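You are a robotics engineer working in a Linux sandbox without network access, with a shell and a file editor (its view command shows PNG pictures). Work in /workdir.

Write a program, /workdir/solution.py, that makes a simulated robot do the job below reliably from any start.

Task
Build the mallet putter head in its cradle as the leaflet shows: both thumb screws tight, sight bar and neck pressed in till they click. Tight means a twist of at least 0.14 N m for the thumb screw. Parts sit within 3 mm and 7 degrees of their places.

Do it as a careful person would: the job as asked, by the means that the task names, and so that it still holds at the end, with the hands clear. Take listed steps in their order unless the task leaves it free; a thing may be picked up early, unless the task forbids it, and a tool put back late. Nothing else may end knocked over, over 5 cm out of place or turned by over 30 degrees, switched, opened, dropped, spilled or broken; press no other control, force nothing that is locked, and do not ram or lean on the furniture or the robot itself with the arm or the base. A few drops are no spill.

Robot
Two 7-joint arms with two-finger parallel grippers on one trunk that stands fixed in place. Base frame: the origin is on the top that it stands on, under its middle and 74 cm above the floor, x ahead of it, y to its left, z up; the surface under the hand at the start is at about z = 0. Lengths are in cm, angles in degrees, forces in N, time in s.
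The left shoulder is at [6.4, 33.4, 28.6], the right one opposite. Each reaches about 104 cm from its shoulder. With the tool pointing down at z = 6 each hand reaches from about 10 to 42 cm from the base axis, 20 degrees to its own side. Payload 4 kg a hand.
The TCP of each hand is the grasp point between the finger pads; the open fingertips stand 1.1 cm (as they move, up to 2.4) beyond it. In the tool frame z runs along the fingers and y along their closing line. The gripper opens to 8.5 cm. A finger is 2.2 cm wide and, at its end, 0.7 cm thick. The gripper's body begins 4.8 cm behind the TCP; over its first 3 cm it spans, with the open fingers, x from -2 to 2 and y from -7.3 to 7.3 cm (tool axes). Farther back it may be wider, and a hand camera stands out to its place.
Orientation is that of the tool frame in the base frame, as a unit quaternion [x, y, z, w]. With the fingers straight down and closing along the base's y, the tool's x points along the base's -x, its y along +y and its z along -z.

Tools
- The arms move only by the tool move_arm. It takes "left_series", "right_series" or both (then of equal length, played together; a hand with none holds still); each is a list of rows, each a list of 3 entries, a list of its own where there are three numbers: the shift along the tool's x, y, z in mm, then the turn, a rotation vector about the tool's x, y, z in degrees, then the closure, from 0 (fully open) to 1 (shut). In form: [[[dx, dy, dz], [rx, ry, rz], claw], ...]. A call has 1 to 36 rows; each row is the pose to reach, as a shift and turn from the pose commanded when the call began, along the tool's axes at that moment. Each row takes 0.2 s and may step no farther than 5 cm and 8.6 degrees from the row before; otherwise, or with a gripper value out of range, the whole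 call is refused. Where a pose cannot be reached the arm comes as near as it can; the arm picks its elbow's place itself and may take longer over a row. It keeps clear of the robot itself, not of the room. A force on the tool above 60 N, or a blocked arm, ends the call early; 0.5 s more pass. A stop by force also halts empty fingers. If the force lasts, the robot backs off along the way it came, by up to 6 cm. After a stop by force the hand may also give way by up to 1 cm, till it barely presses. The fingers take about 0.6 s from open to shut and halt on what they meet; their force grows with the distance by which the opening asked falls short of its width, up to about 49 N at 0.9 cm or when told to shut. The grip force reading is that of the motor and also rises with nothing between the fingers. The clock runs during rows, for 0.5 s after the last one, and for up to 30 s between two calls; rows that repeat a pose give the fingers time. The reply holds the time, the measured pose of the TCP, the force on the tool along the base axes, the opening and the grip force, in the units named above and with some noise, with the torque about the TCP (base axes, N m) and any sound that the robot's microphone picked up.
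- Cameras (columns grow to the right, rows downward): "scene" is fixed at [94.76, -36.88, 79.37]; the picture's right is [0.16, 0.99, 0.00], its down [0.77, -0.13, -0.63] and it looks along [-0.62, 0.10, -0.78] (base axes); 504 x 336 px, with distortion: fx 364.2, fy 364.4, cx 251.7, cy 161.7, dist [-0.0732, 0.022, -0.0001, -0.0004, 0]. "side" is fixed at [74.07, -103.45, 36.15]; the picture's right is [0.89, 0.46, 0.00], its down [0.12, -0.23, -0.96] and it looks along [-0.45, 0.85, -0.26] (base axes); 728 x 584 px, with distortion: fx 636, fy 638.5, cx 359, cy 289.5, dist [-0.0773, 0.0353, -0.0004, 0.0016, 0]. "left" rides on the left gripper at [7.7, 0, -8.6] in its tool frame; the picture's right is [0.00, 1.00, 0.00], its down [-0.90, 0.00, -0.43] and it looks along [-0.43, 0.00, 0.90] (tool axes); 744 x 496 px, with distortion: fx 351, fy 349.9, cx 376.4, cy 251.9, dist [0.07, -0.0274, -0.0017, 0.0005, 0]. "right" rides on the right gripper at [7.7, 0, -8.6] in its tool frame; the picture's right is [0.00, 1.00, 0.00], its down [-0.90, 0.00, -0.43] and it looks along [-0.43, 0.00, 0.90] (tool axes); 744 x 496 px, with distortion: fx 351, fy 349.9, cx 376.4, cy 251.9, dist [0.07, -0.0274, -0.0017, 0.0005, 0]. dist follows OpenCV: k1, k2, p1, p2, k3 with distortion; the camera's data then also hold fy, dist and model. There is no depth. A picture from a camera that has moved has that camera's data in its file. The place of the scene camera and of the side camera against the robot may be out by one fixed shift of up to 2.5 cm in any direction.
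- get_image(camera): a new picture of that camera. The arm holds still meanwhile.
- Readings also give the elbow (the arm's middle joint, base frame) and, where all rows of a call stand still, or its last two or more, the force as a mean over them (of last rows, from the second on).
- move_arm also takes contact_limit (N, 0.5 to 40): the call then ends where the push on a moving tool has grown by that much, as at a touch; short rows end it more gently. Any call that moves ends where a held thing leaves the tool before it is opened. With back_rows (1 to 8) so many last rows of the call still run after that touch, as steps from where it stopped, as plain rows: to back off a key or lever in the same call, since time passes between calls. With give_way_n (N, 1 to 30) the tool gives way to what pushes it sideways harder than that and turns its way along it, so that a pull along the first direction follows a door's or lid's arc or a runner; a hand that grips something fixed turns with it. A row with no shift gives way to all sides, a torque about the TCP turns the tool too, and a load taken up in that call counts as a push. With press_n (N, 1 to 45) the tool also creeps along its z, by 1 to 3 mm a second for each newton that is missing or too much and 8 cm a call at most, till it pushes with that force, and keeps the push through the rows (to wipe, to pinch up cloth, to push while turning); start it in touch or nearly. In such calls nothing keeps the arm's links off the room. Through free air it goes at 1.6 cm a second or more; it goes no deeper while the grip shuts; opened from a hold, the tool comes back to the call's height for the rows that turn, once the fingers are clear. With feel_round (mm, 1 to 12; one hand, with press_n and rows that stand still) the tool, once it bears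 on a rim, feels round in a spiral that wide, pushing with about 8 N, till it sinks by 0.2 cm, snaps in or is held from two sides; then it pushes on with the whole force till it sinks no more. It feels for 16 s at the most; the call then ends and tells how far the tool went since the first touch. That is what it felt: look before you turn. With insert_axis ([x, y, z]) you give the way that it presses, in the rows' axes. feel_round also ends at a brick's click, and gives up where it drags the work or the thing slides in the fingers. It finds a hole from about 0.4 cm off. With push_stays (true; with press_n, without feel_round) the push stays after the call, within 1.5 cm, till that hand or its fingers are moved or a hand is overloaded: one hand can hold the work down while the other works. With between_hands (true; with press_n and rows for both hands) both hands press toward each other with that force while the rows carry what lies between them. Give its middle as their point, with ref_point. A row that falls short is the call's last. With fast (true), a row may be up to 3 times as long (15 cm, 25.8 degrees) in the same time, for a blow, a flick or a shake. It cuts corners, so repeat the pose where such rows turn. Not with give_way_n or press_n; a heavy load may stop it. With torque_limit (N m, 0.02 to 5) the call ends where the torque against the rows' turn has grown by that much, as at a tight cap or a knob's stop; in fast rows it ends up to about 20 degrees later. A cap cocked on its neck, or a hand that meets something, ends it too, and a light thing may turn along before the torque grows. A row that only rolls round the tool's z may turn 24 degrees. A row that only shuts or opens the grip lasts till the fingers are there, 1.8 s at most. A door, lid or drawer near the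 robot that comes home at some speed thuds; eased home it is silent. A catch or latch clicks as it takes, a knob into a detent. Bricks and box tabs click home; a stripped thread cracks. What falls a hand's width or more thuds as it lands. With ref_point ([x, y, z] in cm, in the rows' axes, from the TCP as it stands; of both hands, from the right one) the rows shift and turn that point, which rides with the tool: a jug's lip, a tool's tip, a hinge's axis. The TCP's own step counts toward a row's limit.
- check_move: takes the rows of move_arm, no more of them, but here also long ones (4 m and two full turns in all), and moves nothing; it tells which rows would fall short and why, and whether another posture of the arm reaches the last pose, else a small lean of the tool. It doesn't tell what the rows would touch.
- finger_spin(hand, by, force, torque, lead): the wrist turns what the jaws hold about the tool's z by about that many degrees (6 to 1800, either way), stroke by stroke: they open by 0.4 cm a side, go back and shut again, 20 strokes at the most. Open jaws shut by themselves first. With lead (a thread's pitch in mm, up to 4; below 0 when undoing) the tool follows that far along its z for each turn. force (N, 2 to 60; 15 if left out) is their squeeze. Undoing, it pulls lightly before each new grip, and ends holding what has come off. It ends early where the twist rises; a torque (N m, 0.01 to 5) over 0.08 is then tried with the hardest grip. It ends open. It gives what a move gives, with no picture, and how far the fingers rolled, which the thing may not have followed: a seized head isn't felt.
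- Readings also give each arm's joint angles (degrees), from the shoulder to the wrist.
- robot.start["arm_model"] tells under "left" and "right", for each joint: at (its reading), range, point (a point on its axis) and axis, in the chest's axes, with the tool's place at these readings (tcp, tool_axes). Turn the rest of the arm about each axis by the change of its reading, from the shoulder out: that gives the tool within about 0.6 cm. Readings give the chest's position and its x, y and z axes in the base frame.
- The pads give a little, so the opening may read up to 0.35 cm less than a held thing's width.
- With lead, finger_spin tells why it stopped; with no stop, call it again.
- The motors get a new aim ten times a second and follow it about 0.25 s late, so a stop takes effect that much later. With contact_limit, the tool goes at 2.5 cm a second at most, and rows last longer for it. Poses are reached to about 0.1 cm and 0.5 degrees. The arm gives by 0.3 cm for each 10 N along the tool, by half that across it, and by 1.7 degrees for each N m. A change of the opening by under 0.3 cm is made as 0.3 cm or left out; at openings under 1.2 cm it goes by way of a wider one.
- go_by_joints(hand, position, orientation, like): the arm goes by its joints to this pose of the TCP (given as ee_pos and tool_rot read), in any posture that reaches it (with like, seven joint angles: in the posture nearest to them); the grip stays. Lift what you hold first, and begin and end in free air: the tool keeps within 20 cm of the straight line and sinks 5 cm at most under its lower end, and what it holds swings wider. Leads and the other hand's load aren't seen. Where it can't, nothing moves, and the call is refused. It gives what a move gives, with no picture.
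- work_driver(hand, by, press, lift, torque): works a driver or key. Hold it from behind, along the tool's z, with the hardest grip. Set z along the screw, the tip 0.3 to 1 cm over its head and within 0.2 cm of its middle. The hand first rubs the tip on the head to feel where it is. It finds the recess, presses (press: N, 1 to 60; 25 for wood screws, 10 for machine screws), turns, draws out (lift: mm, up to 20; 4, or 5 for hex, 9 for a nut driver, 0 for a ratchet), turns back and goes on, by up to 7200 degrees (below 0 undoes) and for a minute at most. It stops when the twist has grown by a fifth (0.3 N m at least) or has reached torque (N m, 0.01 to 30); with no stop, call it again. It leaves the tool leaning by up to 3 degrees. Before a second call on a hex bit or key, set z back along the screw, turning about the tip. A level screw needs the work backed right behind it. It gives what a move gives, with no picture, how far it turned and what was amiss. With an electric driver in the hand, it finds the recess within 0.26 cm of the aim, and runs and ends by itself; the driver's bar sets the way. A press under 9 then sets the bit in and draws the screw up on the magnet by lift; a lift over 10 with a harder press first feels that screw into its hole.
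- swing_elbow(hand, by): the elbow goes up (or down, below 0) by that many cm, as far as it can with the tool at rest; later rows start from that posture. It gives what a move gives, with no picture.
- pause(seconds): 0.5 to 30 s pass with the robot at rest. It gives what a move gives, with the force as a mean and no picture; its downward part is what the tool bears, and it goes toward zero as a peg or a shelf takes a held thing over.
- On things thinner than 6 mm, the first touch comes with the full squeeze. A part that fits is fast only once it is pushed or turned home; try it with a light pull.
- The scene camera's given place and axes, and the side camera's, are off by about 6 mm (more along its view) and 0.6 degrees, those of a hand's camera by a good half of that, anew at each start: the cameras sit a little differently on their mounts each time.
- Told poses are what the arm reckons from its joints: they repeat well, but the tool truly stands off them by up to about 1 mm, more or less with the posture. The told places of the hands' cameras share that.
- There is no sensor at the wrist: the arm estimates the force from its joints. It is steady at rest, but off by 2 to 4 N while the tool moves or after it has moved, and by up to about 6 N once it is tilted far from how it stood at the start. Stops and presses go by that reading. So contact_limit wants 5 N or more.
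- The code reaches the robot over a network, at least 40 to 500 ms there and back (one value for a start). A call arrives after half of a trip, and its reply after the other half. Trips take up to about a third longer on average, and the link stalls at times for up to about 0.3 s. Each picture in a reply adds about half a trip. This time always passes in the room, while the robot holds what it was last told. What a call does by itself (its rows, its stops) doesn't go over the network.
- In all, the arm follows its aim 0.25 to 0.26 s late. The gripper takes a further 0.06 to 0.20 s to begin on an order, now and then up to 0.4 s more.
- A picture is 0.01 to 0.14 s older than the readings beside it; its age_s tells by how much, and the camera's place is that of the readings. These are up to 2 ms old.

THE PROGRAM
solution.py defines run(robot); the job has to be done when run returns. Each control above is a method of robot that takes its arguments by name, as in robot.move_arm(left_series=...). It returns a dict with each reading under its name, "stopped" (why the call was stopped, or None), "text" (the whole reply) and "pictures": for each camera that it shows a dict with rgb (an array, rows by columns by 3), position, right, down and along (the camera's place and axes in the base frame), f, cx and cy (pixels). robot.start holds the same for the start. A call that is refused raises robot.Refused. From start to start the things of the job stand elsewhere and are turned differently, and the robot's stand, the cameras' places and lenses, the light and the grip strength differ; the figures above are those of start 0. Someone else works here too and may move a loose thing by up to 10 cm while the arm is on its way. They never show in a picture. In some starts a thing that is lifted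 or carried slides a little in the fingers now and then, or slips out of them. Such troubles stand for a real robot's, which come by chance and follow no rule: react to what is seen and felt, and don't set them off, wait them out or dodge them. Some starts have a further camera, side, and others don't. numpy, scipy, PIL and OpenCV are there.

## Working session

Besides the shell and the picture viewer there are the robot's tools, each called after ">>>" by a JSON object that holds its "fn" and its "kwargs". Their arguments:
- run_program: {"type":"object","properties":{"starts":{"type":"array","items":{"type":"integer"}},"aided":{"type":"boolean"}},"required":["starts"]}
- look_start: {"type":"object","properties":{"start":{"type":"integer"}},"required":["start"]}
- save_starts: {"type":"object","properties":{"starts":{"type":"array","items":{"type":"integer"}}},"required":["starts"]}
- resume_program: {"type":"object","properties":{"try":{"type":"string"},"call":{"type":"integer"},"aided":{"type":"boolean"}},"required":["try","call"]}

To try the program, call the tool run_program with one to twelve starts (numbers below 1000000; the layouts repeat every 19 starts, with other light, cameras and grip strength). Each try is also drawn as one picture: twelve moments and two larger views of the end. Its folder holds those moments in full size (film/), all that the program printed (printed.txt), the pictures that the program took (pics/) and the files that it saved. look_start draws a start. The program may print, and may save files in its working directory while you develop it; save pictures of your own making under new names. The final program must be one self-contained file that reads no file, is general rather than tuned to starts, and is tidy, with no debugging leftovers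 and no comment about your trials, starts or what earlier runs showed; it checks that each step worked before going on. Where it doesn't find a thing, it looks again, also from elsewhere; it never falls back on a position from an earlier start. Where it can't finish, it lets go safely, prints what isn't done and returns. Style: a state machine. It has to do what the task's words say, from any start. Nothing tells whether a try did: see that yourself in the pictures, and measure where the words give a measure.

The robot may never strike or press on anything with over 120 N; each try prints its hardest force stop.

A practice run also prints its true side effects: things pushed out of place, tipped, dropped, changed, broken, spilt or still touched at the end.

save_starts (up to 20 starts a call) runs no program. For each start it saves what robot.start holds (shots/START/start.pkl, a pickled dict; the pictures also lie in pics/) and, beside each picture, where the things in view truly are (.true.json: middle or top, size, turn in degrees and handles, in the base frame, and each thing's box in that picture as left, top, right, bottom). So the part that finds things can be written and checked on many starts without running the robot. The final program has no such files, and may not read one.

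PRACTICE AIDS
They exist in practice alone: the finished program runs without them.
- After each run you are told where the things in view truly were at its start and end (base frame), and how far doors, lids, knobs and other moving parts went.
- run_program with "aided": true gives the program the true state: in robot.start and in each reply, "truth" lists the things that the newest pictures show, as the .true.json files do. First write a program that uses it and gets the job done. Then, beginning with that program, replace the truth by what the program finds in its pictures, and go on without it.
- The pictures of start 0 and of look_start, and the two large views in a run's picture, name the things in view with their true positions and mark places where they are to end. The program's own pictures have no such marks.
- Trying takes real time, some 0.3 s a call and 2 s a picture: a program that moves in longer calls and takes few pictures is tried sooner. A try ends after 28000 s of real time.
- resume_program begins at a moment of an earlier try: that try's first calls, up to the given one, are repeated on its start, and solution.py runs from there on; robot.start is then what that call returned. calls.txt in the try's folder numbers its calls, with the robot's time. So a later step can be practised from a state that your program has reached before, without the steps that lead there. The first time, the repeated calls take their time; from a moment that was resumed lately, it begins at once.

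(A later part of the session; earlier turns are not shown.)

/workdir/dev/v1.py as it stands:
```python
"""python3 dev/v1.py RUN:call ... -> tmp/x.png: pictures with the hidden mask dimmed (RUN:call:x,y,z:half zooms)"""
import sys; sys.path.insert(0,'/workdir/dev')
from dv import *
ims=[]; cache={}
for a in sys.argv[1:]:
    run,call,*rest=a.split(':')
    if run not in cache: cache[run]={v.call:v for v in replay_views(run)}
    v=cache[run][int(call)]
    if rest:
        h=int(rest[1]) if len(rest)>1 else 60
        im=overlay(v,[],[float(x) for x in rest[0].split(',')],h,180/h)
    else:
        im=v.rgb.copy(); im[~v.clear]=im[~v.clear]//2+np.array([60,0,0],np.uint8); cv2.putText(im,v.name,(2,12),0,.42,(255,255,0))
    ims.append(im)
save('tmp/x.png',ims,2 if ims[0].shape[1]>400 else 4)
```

```bash
cd /workdir; export OMP_NUM_THREADS=1 OPENBLAS_NUM_THREADS=1; sed -n 560,592p runs/014_start65/trace.txt | cut -c1-190 | grep -v "fit anchor"; sed -n 662,720p runs/014_start65/trace.txt | cut -c1-170 | grep -v "fit anchor" | grep -v "^    [a-oq-z].*s[0-9]* *$"; python3 dev/v1.py 014_start65:720 014_start65:735 014_start65:745 014_start65:759
```

```text
PRESS t=1230
   #660 move_arm {'contact_limit': 10} z7.01 F [1.0, 0.6, -0.4] o 0.0  
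   #664 move_arm {'contact_limit': 8} z6.13 F [-0.2, 1.6, 2.6] o 0.0  
   #665 move_arm {'press_n': 45} z5.99 F [-6.7, 13.1, 45.9] o 0.0  heard: snap
CHECK t=1243
   #670 pic
   seat sight bar 0.98/0.45 (-0.00 +0.05 -0.02|-0.1 -0.0 +0.2)
   seat sight bar 0.35/0.37 (+0.03 +0.01 +0.03|-0.0 +0.0 +0.2)
   bears 0.99
>> Done: sight bar pressed in
CHOOSE t=1248
LOCATE t=1248
   #673 pic
    putter neck [43.02 -31.76 0.66|y-99.7 t90.0] 0.84/0.91 s17 
PLAN t=1258
    left w2.7 seat=False cost 9.7 n2 pick [ 60. -48.   3. -24. -18. 127.] place [ 52. -58.   6. -33. -50. -33.] [31.99 -39.77 0.19|y88.8 t0.0]
APPROACH t=1258
   #679 pic
PICK t=1266
   #680 move_arm {'contact_limit': 15} z4.67 F [0.2, 1.3, 0.4] o 4.72  
   #681 move_arm {'contact_limit': 10} z2.73 F [0.0, 0.9, -1.2] o 4.72  
   #686 pic
   fit fit putter neck 0.65 (-0.01 -0.02 -0.00|+0.2 +0.1 -0.1)
CARRY t=1278
ALIGN t=1286
   #693 pic
   follow n135 firm 70.9 slid 71.0 (+0.00 -0.00 -0.00|+0.0 +0.0 +0.0)
    place z 5.54
LOWER t=1286
   #694 move_arm {'contact_limit': 10} z7.07 F [-0.5, 1.2, -2.4] o 2.67  
   #698 move_arm {'contact_limit': 8} z6.69 F [0.3, 0.6, -1.0] o 2.67 STOP stopped in row 7 (left hand): the force on the tool changed by as much as was asked; the commanded pose now lies on
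RELEASE t=1394
INSPECT t=1398
   #768 pic
    parts block [28.33 -35.07 0.01|y-90.7 t0.0] 0.83/0.96 s15 
    putter neck [32.24 -39.73 0.28|y91.7 t7.2] 0.72/0.80 s0 
CHOOSE t=1402
LOCATE t=1402
   #771 pic
>> neck pressed in: the putter neck is not where it was seen
    putter neck [32.24 -39.73 0.28|y91.7 t7.2] 0.72/0.80 s17 
CHOOSE t=1408
LOCATE t=1408
   #776 pic
    putter neck [42.56 -35.05 0.66|y-85.1 t90.0] 0.79/0.87 s17 
PLAN t=1417
    right w2.7 seat=False cost 9.4 n2 pick [ 32. -50.   3.  44.  10. -78.] place [  31.   33.    6.  -39.   23. -121.] [32.12 -40.05 0.20|y92.6 t0.0]
APPROACH t=1417
   #782 pic
PICK t=1427
   #783 move_arm {'contact_limit': 15} z4.36 F [-1.0, 1.6, 1.2] o 4.75  
   #784 move_arm {'contact_limit': 10} z2.63 F [-0.1, 2.2, 1.5] o 4.75  
   #789 pic
   fit fit putter neck 0.74 (+0.00 +0.02 -0.01|+0.1 +0.0 -0.1)
CARRY t=1440
ALIGN t=1445
   #794 pic
   follow n105 firm 30.5 slid 45.3 (-0.04 -0.00 +0.09|-0.2 -0.8 +0.2)
    place z 5.92
LOWER t=1445
   #795 move_arm {'contact_limit': 10} z7.55 F [-2.7, 0.5, 0.5] o 2.67  
   #799 move_arm {'contact_limit': 8} z6.96 F [-2.6, 1.1, 1.7] o 2.67 STOP stopped in row 6 (right hand): the force on the tool changed by as much as was asked; the comma
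ALIGN t=1454
   #801 pic
   follow n105 firm 44.8 slid 63.6 (+0.20 -0.00 -0.04|+0.2 +2.2 -0.0)
    place z 5.80
LOWER t=1454
   #802 move_arm {'contact_limit': 10} z7.44 F [-2.7, 2.3, -0.8] o 2.67  
   #806 move_arm {'contact_limit': 8} z5.90 F [-1.8, 0.8, 6.5] o 2.67  
RELEASE t=1462
CHOOSE t=1465
LOCATE t=1465
   #811 pic
   #816 pic
    putter neck [32.12 -40.25 0.28|y92.8 t8.3] 0.61/0.73 s17 
```

View /workdir/tmp/x.png

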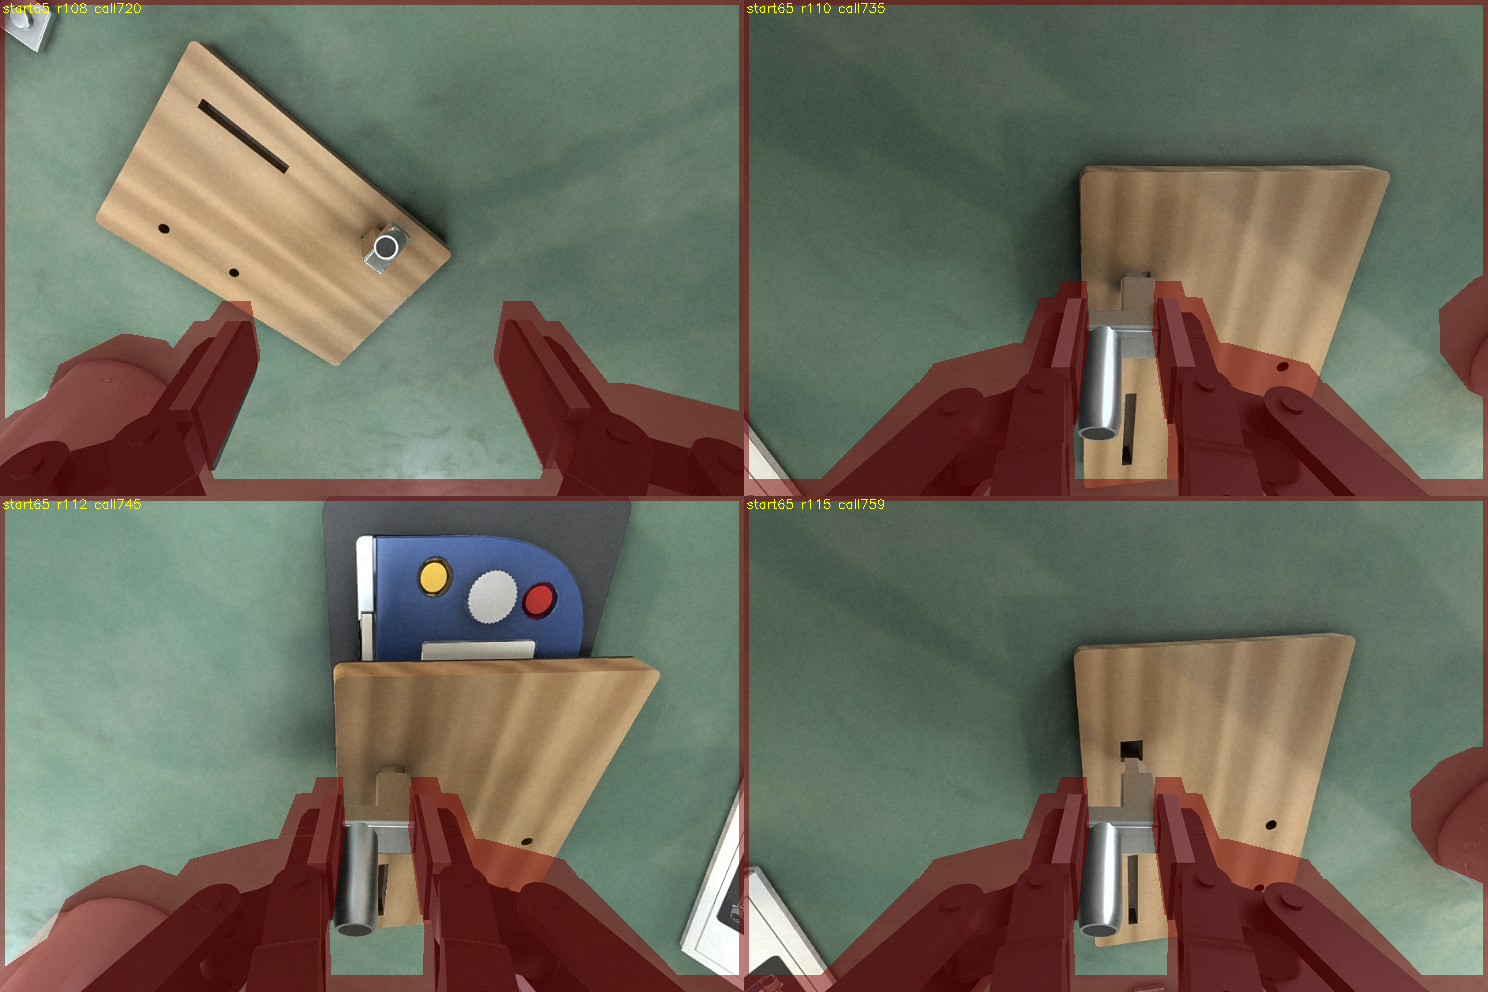

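```bash
cd /workdir; sed -n 1,294p src/30_view.py; grep -n "def swung" -A8 src/10_geometry.py
```

```text
# ------------------------------------------------------------------------------------------------
# Pictures, and measuring by edges
# ------------------------------------------------------------------------------------------------

HUES = (("green", 0, 0), ("grey", 0.13, 0.14), ("grey", 0.18, 0.07), ("grey", 0.08, 0.2),
        ("grey", 0.23, 0.02), ("tan", 0.34, -0.15), ("tan", 0.33, -0.08), ("tan", 0.25, -0.11),
        ("yellow", 0.35, -0.68), ("yellow", 0.25, -0.45), ("yellow", 0.12, -0.3), ("red", 0.65, 0.05),
        ("red", 1.2, 0.05), ("blue", -0.15, 0.58), ("blue", 0, 0.38))
COLOURS = {"mat": (["green"], -9, 9), "black": (["grey"], -9, 0.2), "steel": (["grey"], -9, 9),
           "white": (["grey"], -0.45, 9), "wood": (["tan"], -9, 9), "brass": (["yellow", "tan"], -9, 9),
           "red": (["red"], -9, 9), "blue": (["blue"], -9, 9), "print": (["grey", "blue"], -9, 9)}
HORIZON = 1000.0
GLOBE = unit([way for way in itertools.product((-1, 0, 1), repeat=3) if any(way)])


def sample(image, pixels):
    pixels = np.asarray(pixels, np.float32)
    count = pixels.size // 2
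    grid = np.zeros((count // 1024 + 1, 1024, 2), np.float32)
    grid.reshape(-1, 2)[:count] = pixels.reshape(-1, 2)
    values = cv2.remap(image, grid, None, cv2.INTER_LINEAR, borderMode=cv2.BORDER_REPLICATE)
    return values.reshape((-1,) + image.shape[2:])[:count].reshape(pixels.shape[:-1] + image.shape[2:])


class Lens:
    """Where a hand's camera is told to sit on the tool, and how it truly sits off that."""

    def __init__(self):
        self.mount, self.error = MOUNT, np.eye(4)


class View:
    """A picture of a hand's camera, the tool's pose as read before it, and balls round the arms."""

    def __init__(self, picture, lens, reading, opening, blinds):
        self.rgb, self.lens = np.asarray(picture["rgb"]), lens
        self.reading, self.opening, self.blinds = reading, opening, blinds
        axes = np.array([picture["right"], picture["down"], picture["along"]], float).T
        self.told = pose_of(Rotation.from_matrix(axes).as_matrix(), picture["position"])
        self.focal = np.array([picture["f"], picture.get("fy", picture["f"])], float)
        self.middle = np.array([picture["cx"], picture["cy"]], float)
        self.distortion = np.array(picture.get("dist", np.zeros(5)), float)
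        self.image = cv2.GaussianBlur(self.rgb.astype(np.float32), (0, 0), 0.7)

    def free(self):
        """For each pixel, how far the camera sees before the robot may be in the way."""
        blinds = [(0.0, apply(self.tool, prism.corners)) for prism in finger_prisms(self.opening)]
        blinds += [(prism.distance(self.eye), prism.corners) for prism in POLE.add]
        blinds += [(np.linalg.norm(ball[:3] - self.eye) - ball[3], ball[:3] + ball[3] * GLOBE)
                   for ball in self.blinds]
        free = np.full(self.rgb.shape[:2], HORIZON, np.float32)
        for distance, corners in sorted(blinds, key=lambda blind: -blind[0]):
            self.paint(free, corners, float(distance))
        free[:2] = free[-14:] = free[:, :2] = free[:, -2:] = 0
        return cv2.erode(free, np.ones((7, 7), np.uint8))

    def clear(self):
        """The pixels that show nothing of the robot."""
        return self.free >= HORIZON

    def colours(self):
        """Each pixel's hue and the log of its brightness, judged against the mat.  The fringes
        that blur lays round strong colours count as mat, and the veil round glaring spots is taken off."""
        logs = np.log(cv2.GaussianBlur(self.image, (0, 0), 0.7) + 6)
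        red, blue, light = logs[..., 0] - logs[..., 1], logs[..., 2] - logs[..., 1], logs[..., 1]
        green = self.clear & (red < -0.05) & (blue < 0) & (red + blue < -0.25)
        if green.sum() > 500:
            red, blue, light = (plane - np.median(plane[green]) for plane in (red, blue, light))
        else:
            red, blue, light = red + 0.14, blue + 0.2, light - np.median(light)
        glaring = (self.image.min(-1) > 225).astype(np.float32)
        veil = cv2.GaussianBlur(glaring, (0, 0), 7) * (1 - glaring)
        red, blue = red - 0.16 * veil, blue - 0.2 * veil
        nearest = np.argmin([(red - r) ** 2 + (blue - b) ** 2 for _, r, b in HUES], axis=0)
        strength = np.hypot(red, blue)
        nearest[strength < 0.45 * cv2.dilate(strength * (strength > 0.6), np.ones((9, 9), np.uint8))] = 0
        return nearest.astype(np.uint8), light

    def coloured(self, colour):
        hues, darkest, lightest = COLOURS[colour]
        nearest, light = self.colours
        return np.array([name in hues for name, _, _ in HUES])[nearest] & (light > darkest) & (light < lightest)

    def typical_light(self, points):
        pixels = self.project(points)
        pixels = pixels[self.shows(pixels)]
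        return np.median(sample(self.colours[1], pixels)) if len(pixels) else np.inf

    @property
    def tool(self):
        return self.told @ inverse(self.lens.mount)

    @property
    def pose(self):
        return self.told @ self.lens.error

    @property
    def eye(self):
        return self.pose[:3, 3]

    def project(self, points):
        local = apply(inverse(self.pose), points)
        plane = np.clip(local[..., :2] / np.maximum(local[..., 2:], 0.5), -1.5, 1.5)
        x, y = plane[..., 0], plane[..., 1]
        square = np.minimum(x * x + y * y, 2.2)
        k1, k2, p1, p2, k3 = self.distortion
        gain = 1 + square * (k1 + square * (k2 + square * k3))
        bent = np.stack([x * gain + 2 * p1 * x * y + p2 * (square + 2 * x * x),
                         y * gain + p1 * (square + 2 * y * y) + 2 * p2 * x * y], -1)
        return np.where(local[..., 2:] > 0.5, bent * self.focal + self.middle, -1000.0)

    def rays(self, pixels):
        plane = (np.asarray(pixels, float).reshape(-1, 1, 2) - self.middle) / self.focal
        if len(plane):
            plane = cv2.undistortPoints(plane, np.eye(3), self.distortion)
        return unit(np.c_[plane[:, 0], np.ones(len(plane))] @ self.pose[:3, :3].T)

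    def on_plane(self, pixels, height):
        rays = self.rays(pixels)
        return self.eye + rays * ((height - self.eye[2]) / np.minimum(rays[:, 2], -0.05))[:, None]

    def scale(self, point):
        """Pixels to the cm at a point."""
        return self.focal[0] / max(apply(inverse(self.pose), point)[2], 1.0)

    def shows(self, pixels, distances=HORIZON):
        column, row = np.moveaxis(np.rint(pixels).astype(int), -1, 0)
        rows, columns = self.free.shape
        return self.free[np.clip(row, 0, rows - 1), np.clip(column, 0, columns - 1)] >= distances

    def share_shown(self, thing):
        return self.shows(self.project(apply(thing.pose, thing.kind.balls[:, :3]))).mean()

    def paint(self, mask, corners, value=1):
        """Fills in the picture of a convex body."""
        corners = corners[apply(inverse(self.pose), corners)[:, 2] > 0.5]
        if len(corners) > 16:
            pixels = self.project(corners)
        elif len(corners) > 2:
            shares = np.linspace(0, 1, 5)[:, None, None, None]
            pixels = self.project(shares * corners + (1 - shares) * corners[:, None]).reshape(-1, 2)
        else:
            return
        hull = cv2.convexHull(np.rint(pixels * 16).astype(np.int32))
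        cv2.fillConvexPoly(mask, hull, value, shift=4)

    def silhouette(self, solid, pose):
        mask = np.zeros(self.rgb.shape[:2], np.uint8)
        for prism in solid.add:
            self.paint(mask, apply(pose, prism.corners))
        for prism in solid.cut:
            if not prism.low:
                self.paint(mask, apply(pose, prism.corners[len(prism.outline):]), 0)
        return mask

    def hidden(self, points, things):
        hidden = np.zeros(len(points), bool)
        for thing in things:
            back = inverse(thing.pose)
            if not hidden.all():
                hidden[~hidden] = thing.solid.hides(apply(back, points[~hidden]), apply(back, self.eye))
        return hidden

    def model_edges(self, solid, pose, others=()):
        """The edges that should show: points of the solid, their pixels, and normals there."""
        points, tangents = solid.visible_edges(apply(inverse(pose), self.eye))
        world = apply(pose, points)
        pixels = self.project(world)
        along = self.project(world + 0.02 * tangents @ pose[:3, :3].T) - pixels
        if solid is PADS:
            seen = pixels[:, 1] < len(self.rgb) - 4
        else:
            seen = self.shows(pixels, np.linalg.norm(world - self.eye, axis=1))
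        seen &= np.linalg.norm(along, axis=1) > 0.05
        seen[seen] = ~self.hidden(world[seen], others)
        along = unit(along[seen])
        return points[seen], pixels[seen], np.c_[along[:, 1], -along[:, 0]]

    def find_edges(self, pixels, normals, reach):
        """The offset to the likeliest edge along each normal, and the strength of that edge."""
        steps = np.arange(-reach - 1.5, reach + 1.51, 0.5)
        line = pixels[:, None] + steps[:, None] * normals[:, None]
        along = normals[:, None, ::-1] * (-1.2, 1.2)
        profile = sum(sample(self.image, line + side * along) for side in (-1, 0, 1)) / 3
        change = profile[:, 2:] - profile[:, :-2]
        grey = change.mean(-1, keepdims=True)
        slope = np.linalg.norm(grey + 2.5 * (change - grey), axis=-1)
        slope /= np.sqrt(profile[:, 1:-1].mean((1, 2))[:, None] / 100 + 0.15)
        left, middle, right = slope[:, :-2], slope[:, 1:-1], slope[:, 2:]
        offsets = steps[2:-2]
        merit = np.where((middle >= left) & (middle > right), middle / (middle + 25), 0)
        best = np.argmax(merit * np.exp(-0.7 * (offsets / reach) ** 2), axis=1)
        rows = np.arange(len(pixels))
        left, middle, right = left[rows, best], middle[rows, best], right[rows, best]
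        fine = 0.25 * (right - left) / np.maximum(2 * middle - left - right, 1e-6)
        return offsets[best] + np.clip(fine, -0.25, 0.25), np.where(merit[rows, best] > 0, middle, 0)

    def match_edges(self, pixels, normals, slack=1.0):
        """From 0 to 1, how clearly the picture has an edge within slack of each pixel."""
        offsets, strength = self.find_edges(pixels, normals, 2 * slack)
        return edge_trust(strength) / (1 + (offsets / slack) ** 4)

    def bears_out(self, thing, others):
        """How well the picture shows the edges of a thing, above all those that the others lack."""
        _, pixels, normals = self.model_edges(thing.solid, thing.pose, others)
        known = np.vstack([self.model_edges(other.solid, other.pose)[1] for other in others])
        weights = 0.1 + (np.linalg.norm(pixels[:, None] - known, axis=-1).min(1, initial=9) > 3)
        return self.match_edges(pixels, normals) @ weights / (weights.sum() + 0.1)


def edge_trust(strength):
    return np.clip((strength - 3) / 12, 0, 1)


def fit_edges(things, views, spread, reaches, others=(), axes=np.eye(3), lens=None):
    """Moves the things as one body till their edges lie on those of the pictures, and gives for
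    each point on these edges how well it then agrees, from 0 to 1.

    spread: how far they may be off along and about the axes.  reaches: how far (pixels) edges are
    sought in each round.  others: things that may hide them.  With a lens, its error is found as
    well, from the things and from the pads of the open hand.
    """
    stiffness = 1 / np.r_[spread, [0.4] * 3 + [0.5] * 3 if lens else [1e-6] * 6] ** 2
    moved = np.zeros(12)
    for reach in reaches:
        found = []
        for view, thing in itertools.product(views, things + [None] * bool(lens)):
            points, pixels, normals = view.model_edges(PADS, view.tool) if thing is None else view.model_edges(
                thing.solid, thing.pose, [other for other in (*things, *others) if other is not thing])
            if len(points) > 3:
                offsets, strength = view.find_edges(pixels, normals, reach)
                found.append((view, thing, points, pixels + offsets[:, None] * normals, normals,
                              edge_trust(strength)))
        if not found:
            return np.zeros(1)
        trust = np.concatenate([entry[-1] for entry in found])
        for width in (0.6 * reach, 0.4 * reach, 0.25 * reach):
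            centre = things[0].centre if things else np.zeros(3)
            rows, gaps = [], []
            for view, thing, points, targets, normals, _ in found:
                world, camera = apply(thing.pose if thing else view.tool, points), view.pose
                local = apply(inverse(camera), world)
                slope = normals * view.focal / local[:, 2:]
                slope = np.c_[slope, -(slope * local[:, :2]).sum(1) / local[:, 2]]
                push = slope @ camera[:3, :3].T * bool(thing)
                rows.append(np.c_[push @ axes, np.radians(cross(world - centre, push)) @ axes,
                                  -slope, -np.radians(cross(local, slope))])
                gaps.append(((targets - view.project(world)) * normals).sum(1))
            rows, gaps = np.vstack(rows), np.concatenate(gaps)
            weights = trust / (1 + (gaps / width) ** 2) ** 2 / (2 * width) ** 2
            step = np.linalg.solve(rows.T @ (rows * weights[:, None]) + np.diag(stiffness),
                                   rows.T @ (weights * gaps) - stiffness * moved)
            moved += step
            motion = shift(*centre + axes @ step[:3]) @ turn(*axes @ step[3:6]) @ shift(*-centre)
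            for thing in things:
                thing.pose = motion @ thing.pose
            if lens:
                lens.error = lens.error @ shift(*step[6:9]) @ turn(*step[9:])
    return trust / (1 + gaps ** 4)


def reaches_for(error, scale):
    """Rounds of an edge fit that may start so many cm off, at so many pixels to the cm."""
    return np.r_[np.geomspace(max(error * scale, 3), 2, 4), 2]


def climb(rate, low, high, scatter):
    """The numbers between low and high that rate best, by a random search that narrows down."""
    generator = np.random.default_rng(0)
    guesses = generator.uniform(low, high, (6000, len(low)))
    for share in (1.0, 0.5, 0.25):
        best = guesses[np.argsort(-rate(guesses))[:60]]
        guesses = np.repeat(best, 25, 0) + share * generator.normal(0, scatter, (1500, len(low)))
    return guesses[np.argmax(rate(guesses))]


def calibrate_by_pads(views):
    """Finds the error of a lens from where it shows the pads of the open hand."""
    view, lens = views[0], views[0].lens
    lens.mount, lens.error = mean_pose([inverse(each.reading) @ each.told for each in views]), np.eye(4)
    grey = cv2.GaussianBlur(np.log(np.mean([each.image for each in views], (0, 3)) + 6), (0, 0), 1.5)
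    slopes = np.dstack(np.gradient(grey)[::-1])
    points, _, normals = view.model_edges(PADS, view.tool)

    def rate(offsets):
        pixels = view.project(apply(view.tool, points) - (offsets @ view.told[:3, :3].T)[:, None])
        return np.sqrt(np.abs((sample(slopes, pixels) * normals).sum(-1))).sum(-1)

    lens.error = shift(*climb(rate, (-1, -1, -1.5), (1, 1, 1.5), (0.06, 0.06, 0.12)))
    fit_edges([], views, [1] * 6, (5, 3, 2, 2), lens=lens)
80:def swung(pose, axis, target):
81-    """The pose, turned the shortest way about its origin till that axis of it lies along target."""
82-    normal = cross(pose[:3, axis], unit(target))
83-    rotation = turn(*unit(normal) * angle_between(pose[:3, axis], target))
84-    return pose_of(rotation[:3, :3] @ pose[:3, :3], pose[:3, 3])
85-
86-
87-def circle(radius, x=0.0, y=0.0, sides=28):
88-    angles = np.arange(sides) * 2 * np.pi / sides
```

```bash
cd /workdir; sed -n 1,31p src/40_find.py; sed -n 133,455p src/40_find.py
```

```text
# ------------------------------------------------------------------------------------------------
# The scene: what stands where
# ------------------------------------------------------------------------------------------------

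WORK_DEPTH = 38.0
WIDE_MARGIN, NARROW_MARGIN = 1.5, 0.3
CELL = 0.35
TABLE = np.stack(np.meshgrid(np.arange(-12, 82, CELL), np.arange(-72, 62, CELL)), -1)
NECK_BERTHS = [flat(*BLOCK_SOCKET, 0.2, yaw) for yaw in (0, 90, 180, 270)]
BERTHS = {INSERT: [shift(*BLOCK_SLOT, 0.2)],
          NECK: [berth @ shift(z=0.6) @ turn(*lean) @ shift(z=-0.6)
                 for berth in NECK_BERTHS for lean in ((0, 0), (5, 0), (4, 4))],
          SCREW: [shift(*place, 0.3) for place in BLOCK_HOLES]}


def lifted(points, heights):
    return np.concatenate([points, np.broadcast_to(heights, points.shape[:-1])[..., None]], -1)


def sharpest(views, point, count):
    """The views that show a point largest."""
    views = [view for view in views if view.shows(view.project(point))]
    return sorted(views, key=lambda view: np.linalg.norm(view.eye - point))[:count]


def blobs(image, size):
    return cv2.GaussianBlur(image, (0, 0), size) - cv2.GaussianBlur(image, (0, 0), 2 * size)


    def evidence(self, view, colour, but=None):
        """For each pixel 1 if it has the colour, -1 if it has another, and 0 if that tells
        nothing.  What known things show of themselves never counts for the colour."""
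        plain = np.where(view.coloured(colour), 1, -1).astype(np.float32)
        evidence = plain.copy()
        for thing in sorted(self.things, key=lambda thing: CARRIERS.index(thing.kind) if thing.kind in CARRIERS else 9):
            cover = view.silhouette(thing.solid, thing.pose)
            if thing is but or not cover.any():
                continue
            area = cv2.dilate(cover, np.ones((17, 17) if thing.kind is LEAFLET else (5, 5), np.uint8)) > 0
            own = area & view.coloured(thing.kind.colour)
            if thing.kind is CRADLE:
                top = view.silhouette(Solid(CRADLE.solid.add[:1]), thing.pose) > 0
                grey, light = view.coloured("steel"), view.colours[1]
                evidence[area & grey & ~top] = 0
                evidence[top & grey & (light < view.typical_light(apply(thing.pose, CRADLE_RIM)) + 0.5)] = -1
            elif thing.kind is BODY:
                evidence[own & (plain > 0)] = 0
            elif thing.kind in CARRIERS:
                evidence[cover > 0] = plain[cover > 0]
                evidence[own] = -1
            else:
                evidence[area if thing.kind is LEAFLET else own] = 0
        return evidence * view.clear


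class Search:
    """Looks for things of one kind in some views; but: a known thing that is sought anew."""

    def __init__(self, scene, kind, views, but=None):
        self.scene, self.kind, self.views, self.but = scene, kind, views, but
        self.evidence = {view: scene.evidence(view, kind.colour, but) for view in views}

    def places(self):
        """Where there is about the right amount of the kind's colour, likeliest first."""
        kind = self.kind
        points = lifted(TABLE, self.scene.height(TABLE, kind) + kind.size[2].clip(0, 2) * 0.6)
        total, weights = np.zeros(TABLE.shape[:2]), np.full(TABLE.shape[:2], 1e-9)
        for view, evidence in self.evidence.items():
            values = sample(evidence, view.project(points))
            weight = np.abs(values) * (40 / np.linalg.norm(points - view.eye, axis=-1)) ** 4
            total, weights = total + weight * (values > 0), weights + weight
        size = max(0.4 * kind.solid.radius, 0.7) / CELL
        footprint = np.zeros((101, 101), np.float32)
        for prism in kind.solid.add:
            outline = apply(kind.rests[0], prism.corners)[:, :2] / CELL + 50
            cv2.fillConvexPoly(footprint, cv2.convexHull(np.rint(outline).astype(np.int32)), 1)
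        response = blobs((total / weights).astype(np.float32), size) / blobs(footprint, size).max()
        peaks = response >= cv2.dilate(response, np.ones((2 * int(size) + 1,) * 2, np.uint8))
        peaks &= (response > 0.25) & (weights > 0.1) & self.scene.table & (self.scene.depth(points) < 32)
        for base in self.scene.bases:
            peaks &= np.linalg.norm(TABLE - base[:2], axis=-1) > 6.5
        return TABLE[peaks][np.argsort(np.abs(np.log(response[peaks])))]

    def outline_match(self, pose, views, patches, place, cell):
        """How well the outline of the thing, shifted to its best place, matches the patches of
        colour that the views show round the place; and the pose so shifted.  Grey sides count
        for little, as they may mirror the mat."""
        height, total = apply(pose, self.kind.solid.centre)[2], 0
        for view, patch in zip(views, patches):
            whole, top = np.zeros((2, 45, 45), np.uint8)
            for prism in self.kind.solid.add:
                rays = apply(pose, prism.corners) - view.eye
                shadow = view.eye + rays * (height - view.eye[2]) / rays[:, 2:]
                outline = np.rint(16 * ((shadow[:, :2] - place) / cell + 22)).astype(np.int32)
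                cv2.fillConvexPoly(whole, cv2.convexHull(outline), 1, shift=4)
                cv2.fillConvexPoly(top, cv2.convexHull(outline[rays[:, 2] >= np.median(rays[:, 2])]), 1, shift=4)
            inside = top + 0.2 * whole if self.kind.grey else whole
            ring = cv2.dilate(whole, np.ones((5, 5), np.uint8)) - whole
            template = (inside / inside.sum() - ring / ring.sum()).astype(np.float32)
            total = total + cv2.matchTemplate(patch, template, cv2.TM_CCORR) / len(views) / 2
        _, score, _, best = cv2.minMaxLoc(total)
        return score, shift(*cell * (np.array(best) - 9)) @ pose

    def outlines(self, place, count):
        """The resting poses near a place whose outlines match the colour best; each way of lying
        gets its turn before a second guess at another."""
        kind, cell = self.kind, self.kind.solid.radius / 13
        offsets = cell * np.stack(np.meshgrid(*[np.arange(-31, 32)] * 2), -1)
        ground = self.scene.height(place + offsets[23:40:4, 23:40:4], kind).round(1)
        levels = np.unique(np.quantile(ground, (0.1, 0.6, 1), method="nearest"))
        views, ranked = sharpest(self.views, np.r_[place, 1.0], 2), []
        for level, rest in itertools.product(levels if views else (), kind.rests):
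            points = lifted(place + offsets, level + apply(rest, kind.solid.centre)[2])
            patches = [sample(self.evidence[view], view.project(points)) for view in views]
            matches = [self.outline_match(flat(*place, level, yaw) @ rest, views, patches, place, cell)
                       for yaw in kind.yaws(rest, 12)]
            chosen = []
            for score, pose in sorted(matches, key=lambda match: -match[0]):
                if score > 0.3 and len(chosen) < 4 and all(kind.mismatch(pose, other)[1] > 25 for other in chosen):
                    ranked.append((score - 0.06 * len(chosen), pose))
                    chosen.append(pose)
        ranked.sort(key=lambda match: -match[0])
        return [pose for score, pose in ranked[:count] if score > ranked[0][0] - 0.3]

    def leaning(self, pose):
        """The pose, lowered on to whatever is under it so that its middle comes lowest."""
        centre = apply(pose, self.kind.solid.centre)
        points = apply(pose, self.kind.balls[:, :3]) - centre
        ground = self.scene.height(centre[:2] + 0.9 * points[:, :2], self.kind)
        height, slope_x, slope_y = linprog(
            [1, 0, 0], -np.c_[np.ones(len(points)), points[:, :2]], points[:, 2] - ground,
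            bounds=[(0, None), (-0.7, 0.7), (-0.7, 0.7)]).x
        lean = swung(shift(*centre[:2], height), 2, (-slope_x, -slope_y, 1))
        return lean @ shift(*-centre) @ pose

    def grounded(self, pose, eye):
        """The pose, moved along the line of sight till it touches what is under it."""
        centre, points = apply(pose, self.kind.solid.centre), apply(pose, self.kind.balls[:, :3])
        ground = self.scene.height(0.1 * centre[:2] + 0.9 * points[:, :2], self.kind)
        return shift(*(centre - eye) * (points[:, 2] - ground).min() / (eye - centre)[2]) @ pose

    def tipped(self, thing, lean):
        """The thing's pose if it shows in the same place, but leans by these angles."""
        middle = shift(*thing.solid.centre)
        eye = min((view.eye for view in self.views), key=lambda eye: np.linalg.norm(eye - thing.centre))
        return self.grounded(thing.pose @ middle @ turn(*lean) @ inverse(middle), eye)

    def agreement(self, pose, views, others):
        """How well the colour fills the outline of the thing at this pose, and ends there."""
        inner, outer = [], []
        for view in views:
            pixels = view.project(apply(pose, self.kind.solid.corners))
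            low, high = pixels.min(0), pixels.max(0)
            step = max((high - low).max() / 40, 1.0)
            grid = np.stack(np.meshgrid(*[np.arange(a - 4 * step, b + 4 * step, step)
                                          for a, b in zip(low, high)]), -1)
            rays = view.rays(grid)
            depths = [thing.solid.hit(apply(inverse(thing.pose), view.eye[None]),
                                      rays @ thing.pose[:3, :3]).reshape(grid.shape[:2])
                      for thing in [Thing(self.kind, pose)] + others]
            inside = np.isfinite(depths[0]) & (depths[0] <= np.min(depths, axis=0) + 0.1)
            near = cv2.dilate(inside.astype(np.uint8), np.ones((7, 7), np.uint8)) > 0
            values = sample(self.evidence[view], grid)
            over = view.eye + depths[0][inside, None] * rays[inside.ravel()] + 0.1 * UP
            upward = np.clip(10 * self.kind.solid.distance(apply(inverse(pose), over)), 0.2, 1)
            inner.append(np.maximum(values[inside], -upward if self.kind.grey else -1))
            outer.append(values[near & np.isinf(depths[0])])
        inner, outer = np.concatenate(inner), np.concatenate(outer)
        return (inner.sum() / (0.7 * np.abs(inner).sum() + 0.3 * len(inner) + 1)
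                - outer.sum() / (0.7 * np.abs(outer).sum() + 0.3 * len(outer) + 1)) / 2

    def measure(self, pose, spread, error):
        """The thing near a pose that may be off by so many cm, fitted to the edges and rated."""
        thing = Thing(self.kind, pose, spread)
        views = sharpest(self.views, thing.centre, 3)
        if views:
            others = [other for other in self.scene.around(thing, 0.5) if other is not self.but]
            thing.scale = views[0].scale(thing.centre)
            thing.matches = fit_edges([thing], views, spread, reaches_for(error, thing.scale), others)
            if spread is LOOSE:
                thing.pose = self.grounded(thing.pose, views[0].eye)
                thing.matches = fit_edges([thing], views, (0.5, 0.5, 0.04, 3, 3, 5), (3, 2, 2), others)
            if self.kind not in CARRIERS:
                thing.footing = abs(min([apply(thing.pose, thing.solid.corners)[:, 2].min()] + [
                    thing.gap(other) for other in others if other.seated or other.kind in CARRIERS]))
            shown = max(view.share_shown(thing) for view in views)
            thing.colour = self.agreement(thing.pose, views, others) * np.interp(shown, (0.3, 0.75), (0, 1))
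        return thing

    def in_berths(self, place=None):
        """Readings of the holes of the parts block that are meant for the kind, or of those near a place."""
        block = self.scene.first(BLOCK)
        poses = [block.pose @ berth for berth in BERTHS.get(self.kind, ())] if block else []
        return [self.measure(pose, SHAKY if self.kind is NECK else FIRM, 0.4) for pose in poses
                if place is None or np.linalg.norm(pose[:2, 3] - place) < self.kind.solid.radius]

    def examine(self, place):
        """The best reading of what lies at a place."""
        kind, error = self.kind, 0.25 + 0.09 * self.kind.solid.radius
        best = max(self.in_berths(place) + [Thing(kind, shift(*place))], key=lambda thing: thing.merit)
        if best.score > SURE:
            return best
        found = [self.measure(pose, FIRM, error) for pose in self.outlines(place, 4 if kind in CARRIERS else 9)]
        found.sort(key=lambda thing: -thing.merit)
        best = max(found[:1] + [best], key=lambda thing: thing.merit)
        if kind.pinches and found:
            usual = [thing for thing in found if thing.usual][:1]
            starts = [pose for thing in dict.fromkeys(found[:2] + usual) for pose in [self.leaning(thing.pose)]
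                      if kind.mismatch(pose, thing.pose)[1] > 6]
            if kind is BAR and best.edges < 0.75:
                starts += [self.tipped(thing, lean) for thing in usual
                           for lean in ((0, 25), (0, -25), (15, 0), (-15, 0))]
            for pose in starts + [best.pose] * (kind in (CROWN, BAR)):
                thing = self.measure(pose, LOOSE, error)
                if thing.merit > best.merit + (0.02 if kind is CROWN else 0.04):
                    best = thing
        return best

    def candidates(self, wanted):
        """Readings of the likely places, till enough of them are beyond doubt."""
        found = self.in_berths()
        for place in self.places()[:wanted + 8]:
            sure = [thing for thing in found if thing.score > SURE]
            if len(sure) >= wanted:
                break
            if not any(np.linalg.norm(thing.centre[:2] - place) < self.kind.solid.radius for thing in sure):
                found.append(self.examine(place))
        return [thing for thing in found if thing.score > LIKELY]


def find_things(scene, views):
    """Adds to the scene the missing things that the views show, large ones first.  A thing that
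    has been seen only dimly gives way to a better find."""
    scene.note_mat(views)
    groups = [[kind] for kind in CARRIERS] + [[kind for kind in STOCK if kind not in CARRIERS]]
    for kinds in groups:
        found = [thing for kind in kinds if scene.wanted(kind)
                 for thing in Search(scene, kind, views).candidates(scene.wanted(kind))]
        added = []
        for thing in sorted(found, key=lambda thing: -thing.score - 0.01 * thing.solid.radius):
            rivals = added + scene.all(thing.kind) + [other for other in scene.loose() if other.score > thing.score
                                                      and other.kind not in CARRIERS and thing.kind not in CARRIERS]
            if scene.refutes(thing) or any(thing.overlaps(other) for other in rivals):
                continue
            if thing.kind not in scene.missing():
                weakest = min(scene.all(thing.kind), key=lambda other: other.score + other.seated)
                if weakest.seated or weakest.score > min(CLEAR, thing.score - 0.05):
                    continue
                scene.things.remove(weakest)
            added.append(thing)
            scene.things.append(thing)
        if kinds == [CRADLE]:
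            if CRADLE in scene.missing():
                return
            if not scene.first(LEAFLET):
                scene.things.append(find_leaflet(scene, views))


def review_things(scene, views, point):
    """Measures anew the loose things round a point, and forgets those that are not there."""
    view = views[-1]
    for thing in sorted(scene.things, key=lambda thing: -thing.solid.radius):
        if (thing.seated or thing.held or thing.kind is LEAFLET or view.share_shown(thing) < 0.7
                or not view.shows(view.project(thing.centre))
                or np.linalg.norm(thing.centre - point) > 15 + thing.solid.radius):
            continue
        search = Search(scene, thing.kind, views, thing)
        fresh = search.measure(thing.pose, thing.spread, 0.4)
        if fresh.score < SURE or fresh.scale > 1.25 * thing.scale:
            fresh = max(fresh, search.examine(thing.centre[:2]), key=lambda reading: reading.merit)
        if fresh.score < LIKELY:
            thing.scale = view.scale(thing.centre)
            scene.things.remove(thing)
            scene.phantoms.append(thing)
        elif fresh.scale > 0.8 * thing.scale or np.linalg.norm(fresh.centre - thing.centre) > 0.5:
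            thing.adopt(fresh)


class Imprint:
    """The edges of a thing just where one picture shows them, and where it does not, as the model
    has them.  It stands in for the thing's solid."""

    def __init__(self, thing, view, others, centre):
        points, pixels, normals = view.model_edges(thing.solid, thing.pose)
        offsets, strength = view.find_edges(pixels, normals, 2.5)
        world = apply(thing.pose, points)
        plain = (edge_trust(strength) > 0.3) & ~view.hidden(world, others)
        pixels = pixels + (plain * offsets)[:, None] * normals
        depths = np.linalg.norm(world - view.eye, axis=1)[:, None]
        here, beside = (apply(inverse(thing.pose), view.eye + depths * view.rays(at))
                        for at in (pixels, pixels + normals[:, ::-1] * (-1, 1)))
        self.points, self.tangents, self.centre = here, unit(beside - here), centre

    def visible_edges(self, _):
        return self.points, self.tangents


class Hold:
    """A part in the fingers.  pose: the part's in the tool frame."""

    def __init__(self, kind, pose, view, others):
        """view: a picture taken as the jaws have just shut.  others: things that may hide the part."""
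        self.kind, self.pads = kind, shift(z=tip_reach(view.opening) - 0.4)
        part = self.fit(kind.solid, pose, view, (0.15, 0.03, 0.04, 1, 2, 1), others)
        self.pose = inverse(view.tool) @ part.pose
        self.imprint = Imprint(part, view, others, (inverse(self.pose) @ self.pads)[:3, 3])

    def fit(self, solid, pose, view, spread, others=()):
        part = Thing(self.kind, view.tool @ pose)
        part.solid = solid
        fit_edges([part], [view], spread, reaches_for(0.2, view.scale(part.centre)), others, view.tool[:3, :3])
        return part

    def support(self, part, view, doubt):
        """How many points of the imprint the picture bears out at the part's pose, less a doubt
        about a long slide.  Edges that run along the pads tell little about that."""
        _, pixels, normals = view.model_edges(self.imprint, part.pose)
        distance, angle = difference(inverse(self.pose) @ self.pads, inverse(part.pose) @ view.tool @ self.pads)
        return (view.match_edges(pixels, normals, 1.6) @ (0.15 + np.abs(normals[:, 1]))
                - doubt * ((distance / 0.4) ** 2 + (angle / 8) ** 2))

    def follow(self, view, knocked):
        """Finds out from a later picture whether the part has slid between the pads, and how.
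        That takes less proof when the part has knocked against something."""
        doubt, widest = (0.25, 20) if knocked else (1.0, 10)
        starts = [self.pads @ shift(*-drop * view.tool[2, :3] * (1, 0, 1)) @ turn(y=angle) @ inverse(self.pads)
                  @ self.pose for drop in (0, 0.3, -0.3 if knocked else 0.6) for angle in range(-widest, widest + 1, 5)]
        firm = self.fit(self.imprint, self.pose, view, (0.02, 0.02, 0.02, 0.3, 0.3, 0.3))
        slid = max((self.fit(self.imprint, start, view, (0.12, 0.02, 0.25, 1, 5, 1)) for start in starts),
                   key=lambda part: self.support(part, view, doubt))
        held = self.support(firm, view, 0.0)
        if self.support(slid, view, doubt) > held + doubt * (2 + 0.05 * held):
            self.pose = inverse(view.tool) @ slid.pose


def find_leaflet(scene, views):
    """The leaflet stands behind the cradle: print within the rim of its front, and none without."""
    front = shift(y=-9.65) @ turn(x=-27.6)
    along, up = np.linspace(-20, 20, 15), np.linspace(1, 22, 6)
    inside = apply(front, [(x, 0, 0.8) for x in along] + [(x, 0, z) for x in (-20.2, 20.2) for z in up])
    outside = np.vstack([[(x, -10.8, 0) for x in along],
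                         apply(front, [(x, 0, z) for x in (-22, 22) for z in up])])
    points, signs = np.vstack([inside, outside]), np.repeat([1, -1], len(inside))
    maps = [(view, scene.evidence(view, "print")) for view in views]
    cradle = scene.first(CRADLE).pose

    def rate(guesses):
        world = carried([cradle @ flat(x, y, 0, yaw) for x, y, yaw in guesses], np.c_[points, signs])
        return sum(sample(evidence, view.project(world[..., :3])) @ signs for view, evidence in maps)

    x, y, yaw = climb(rate, (-30, 15, -30), (30, 40, 30), (3, 0.8, 2))
    return Thing(LEAFLET, cradle @ flat(x, y, 0, yaw))
```

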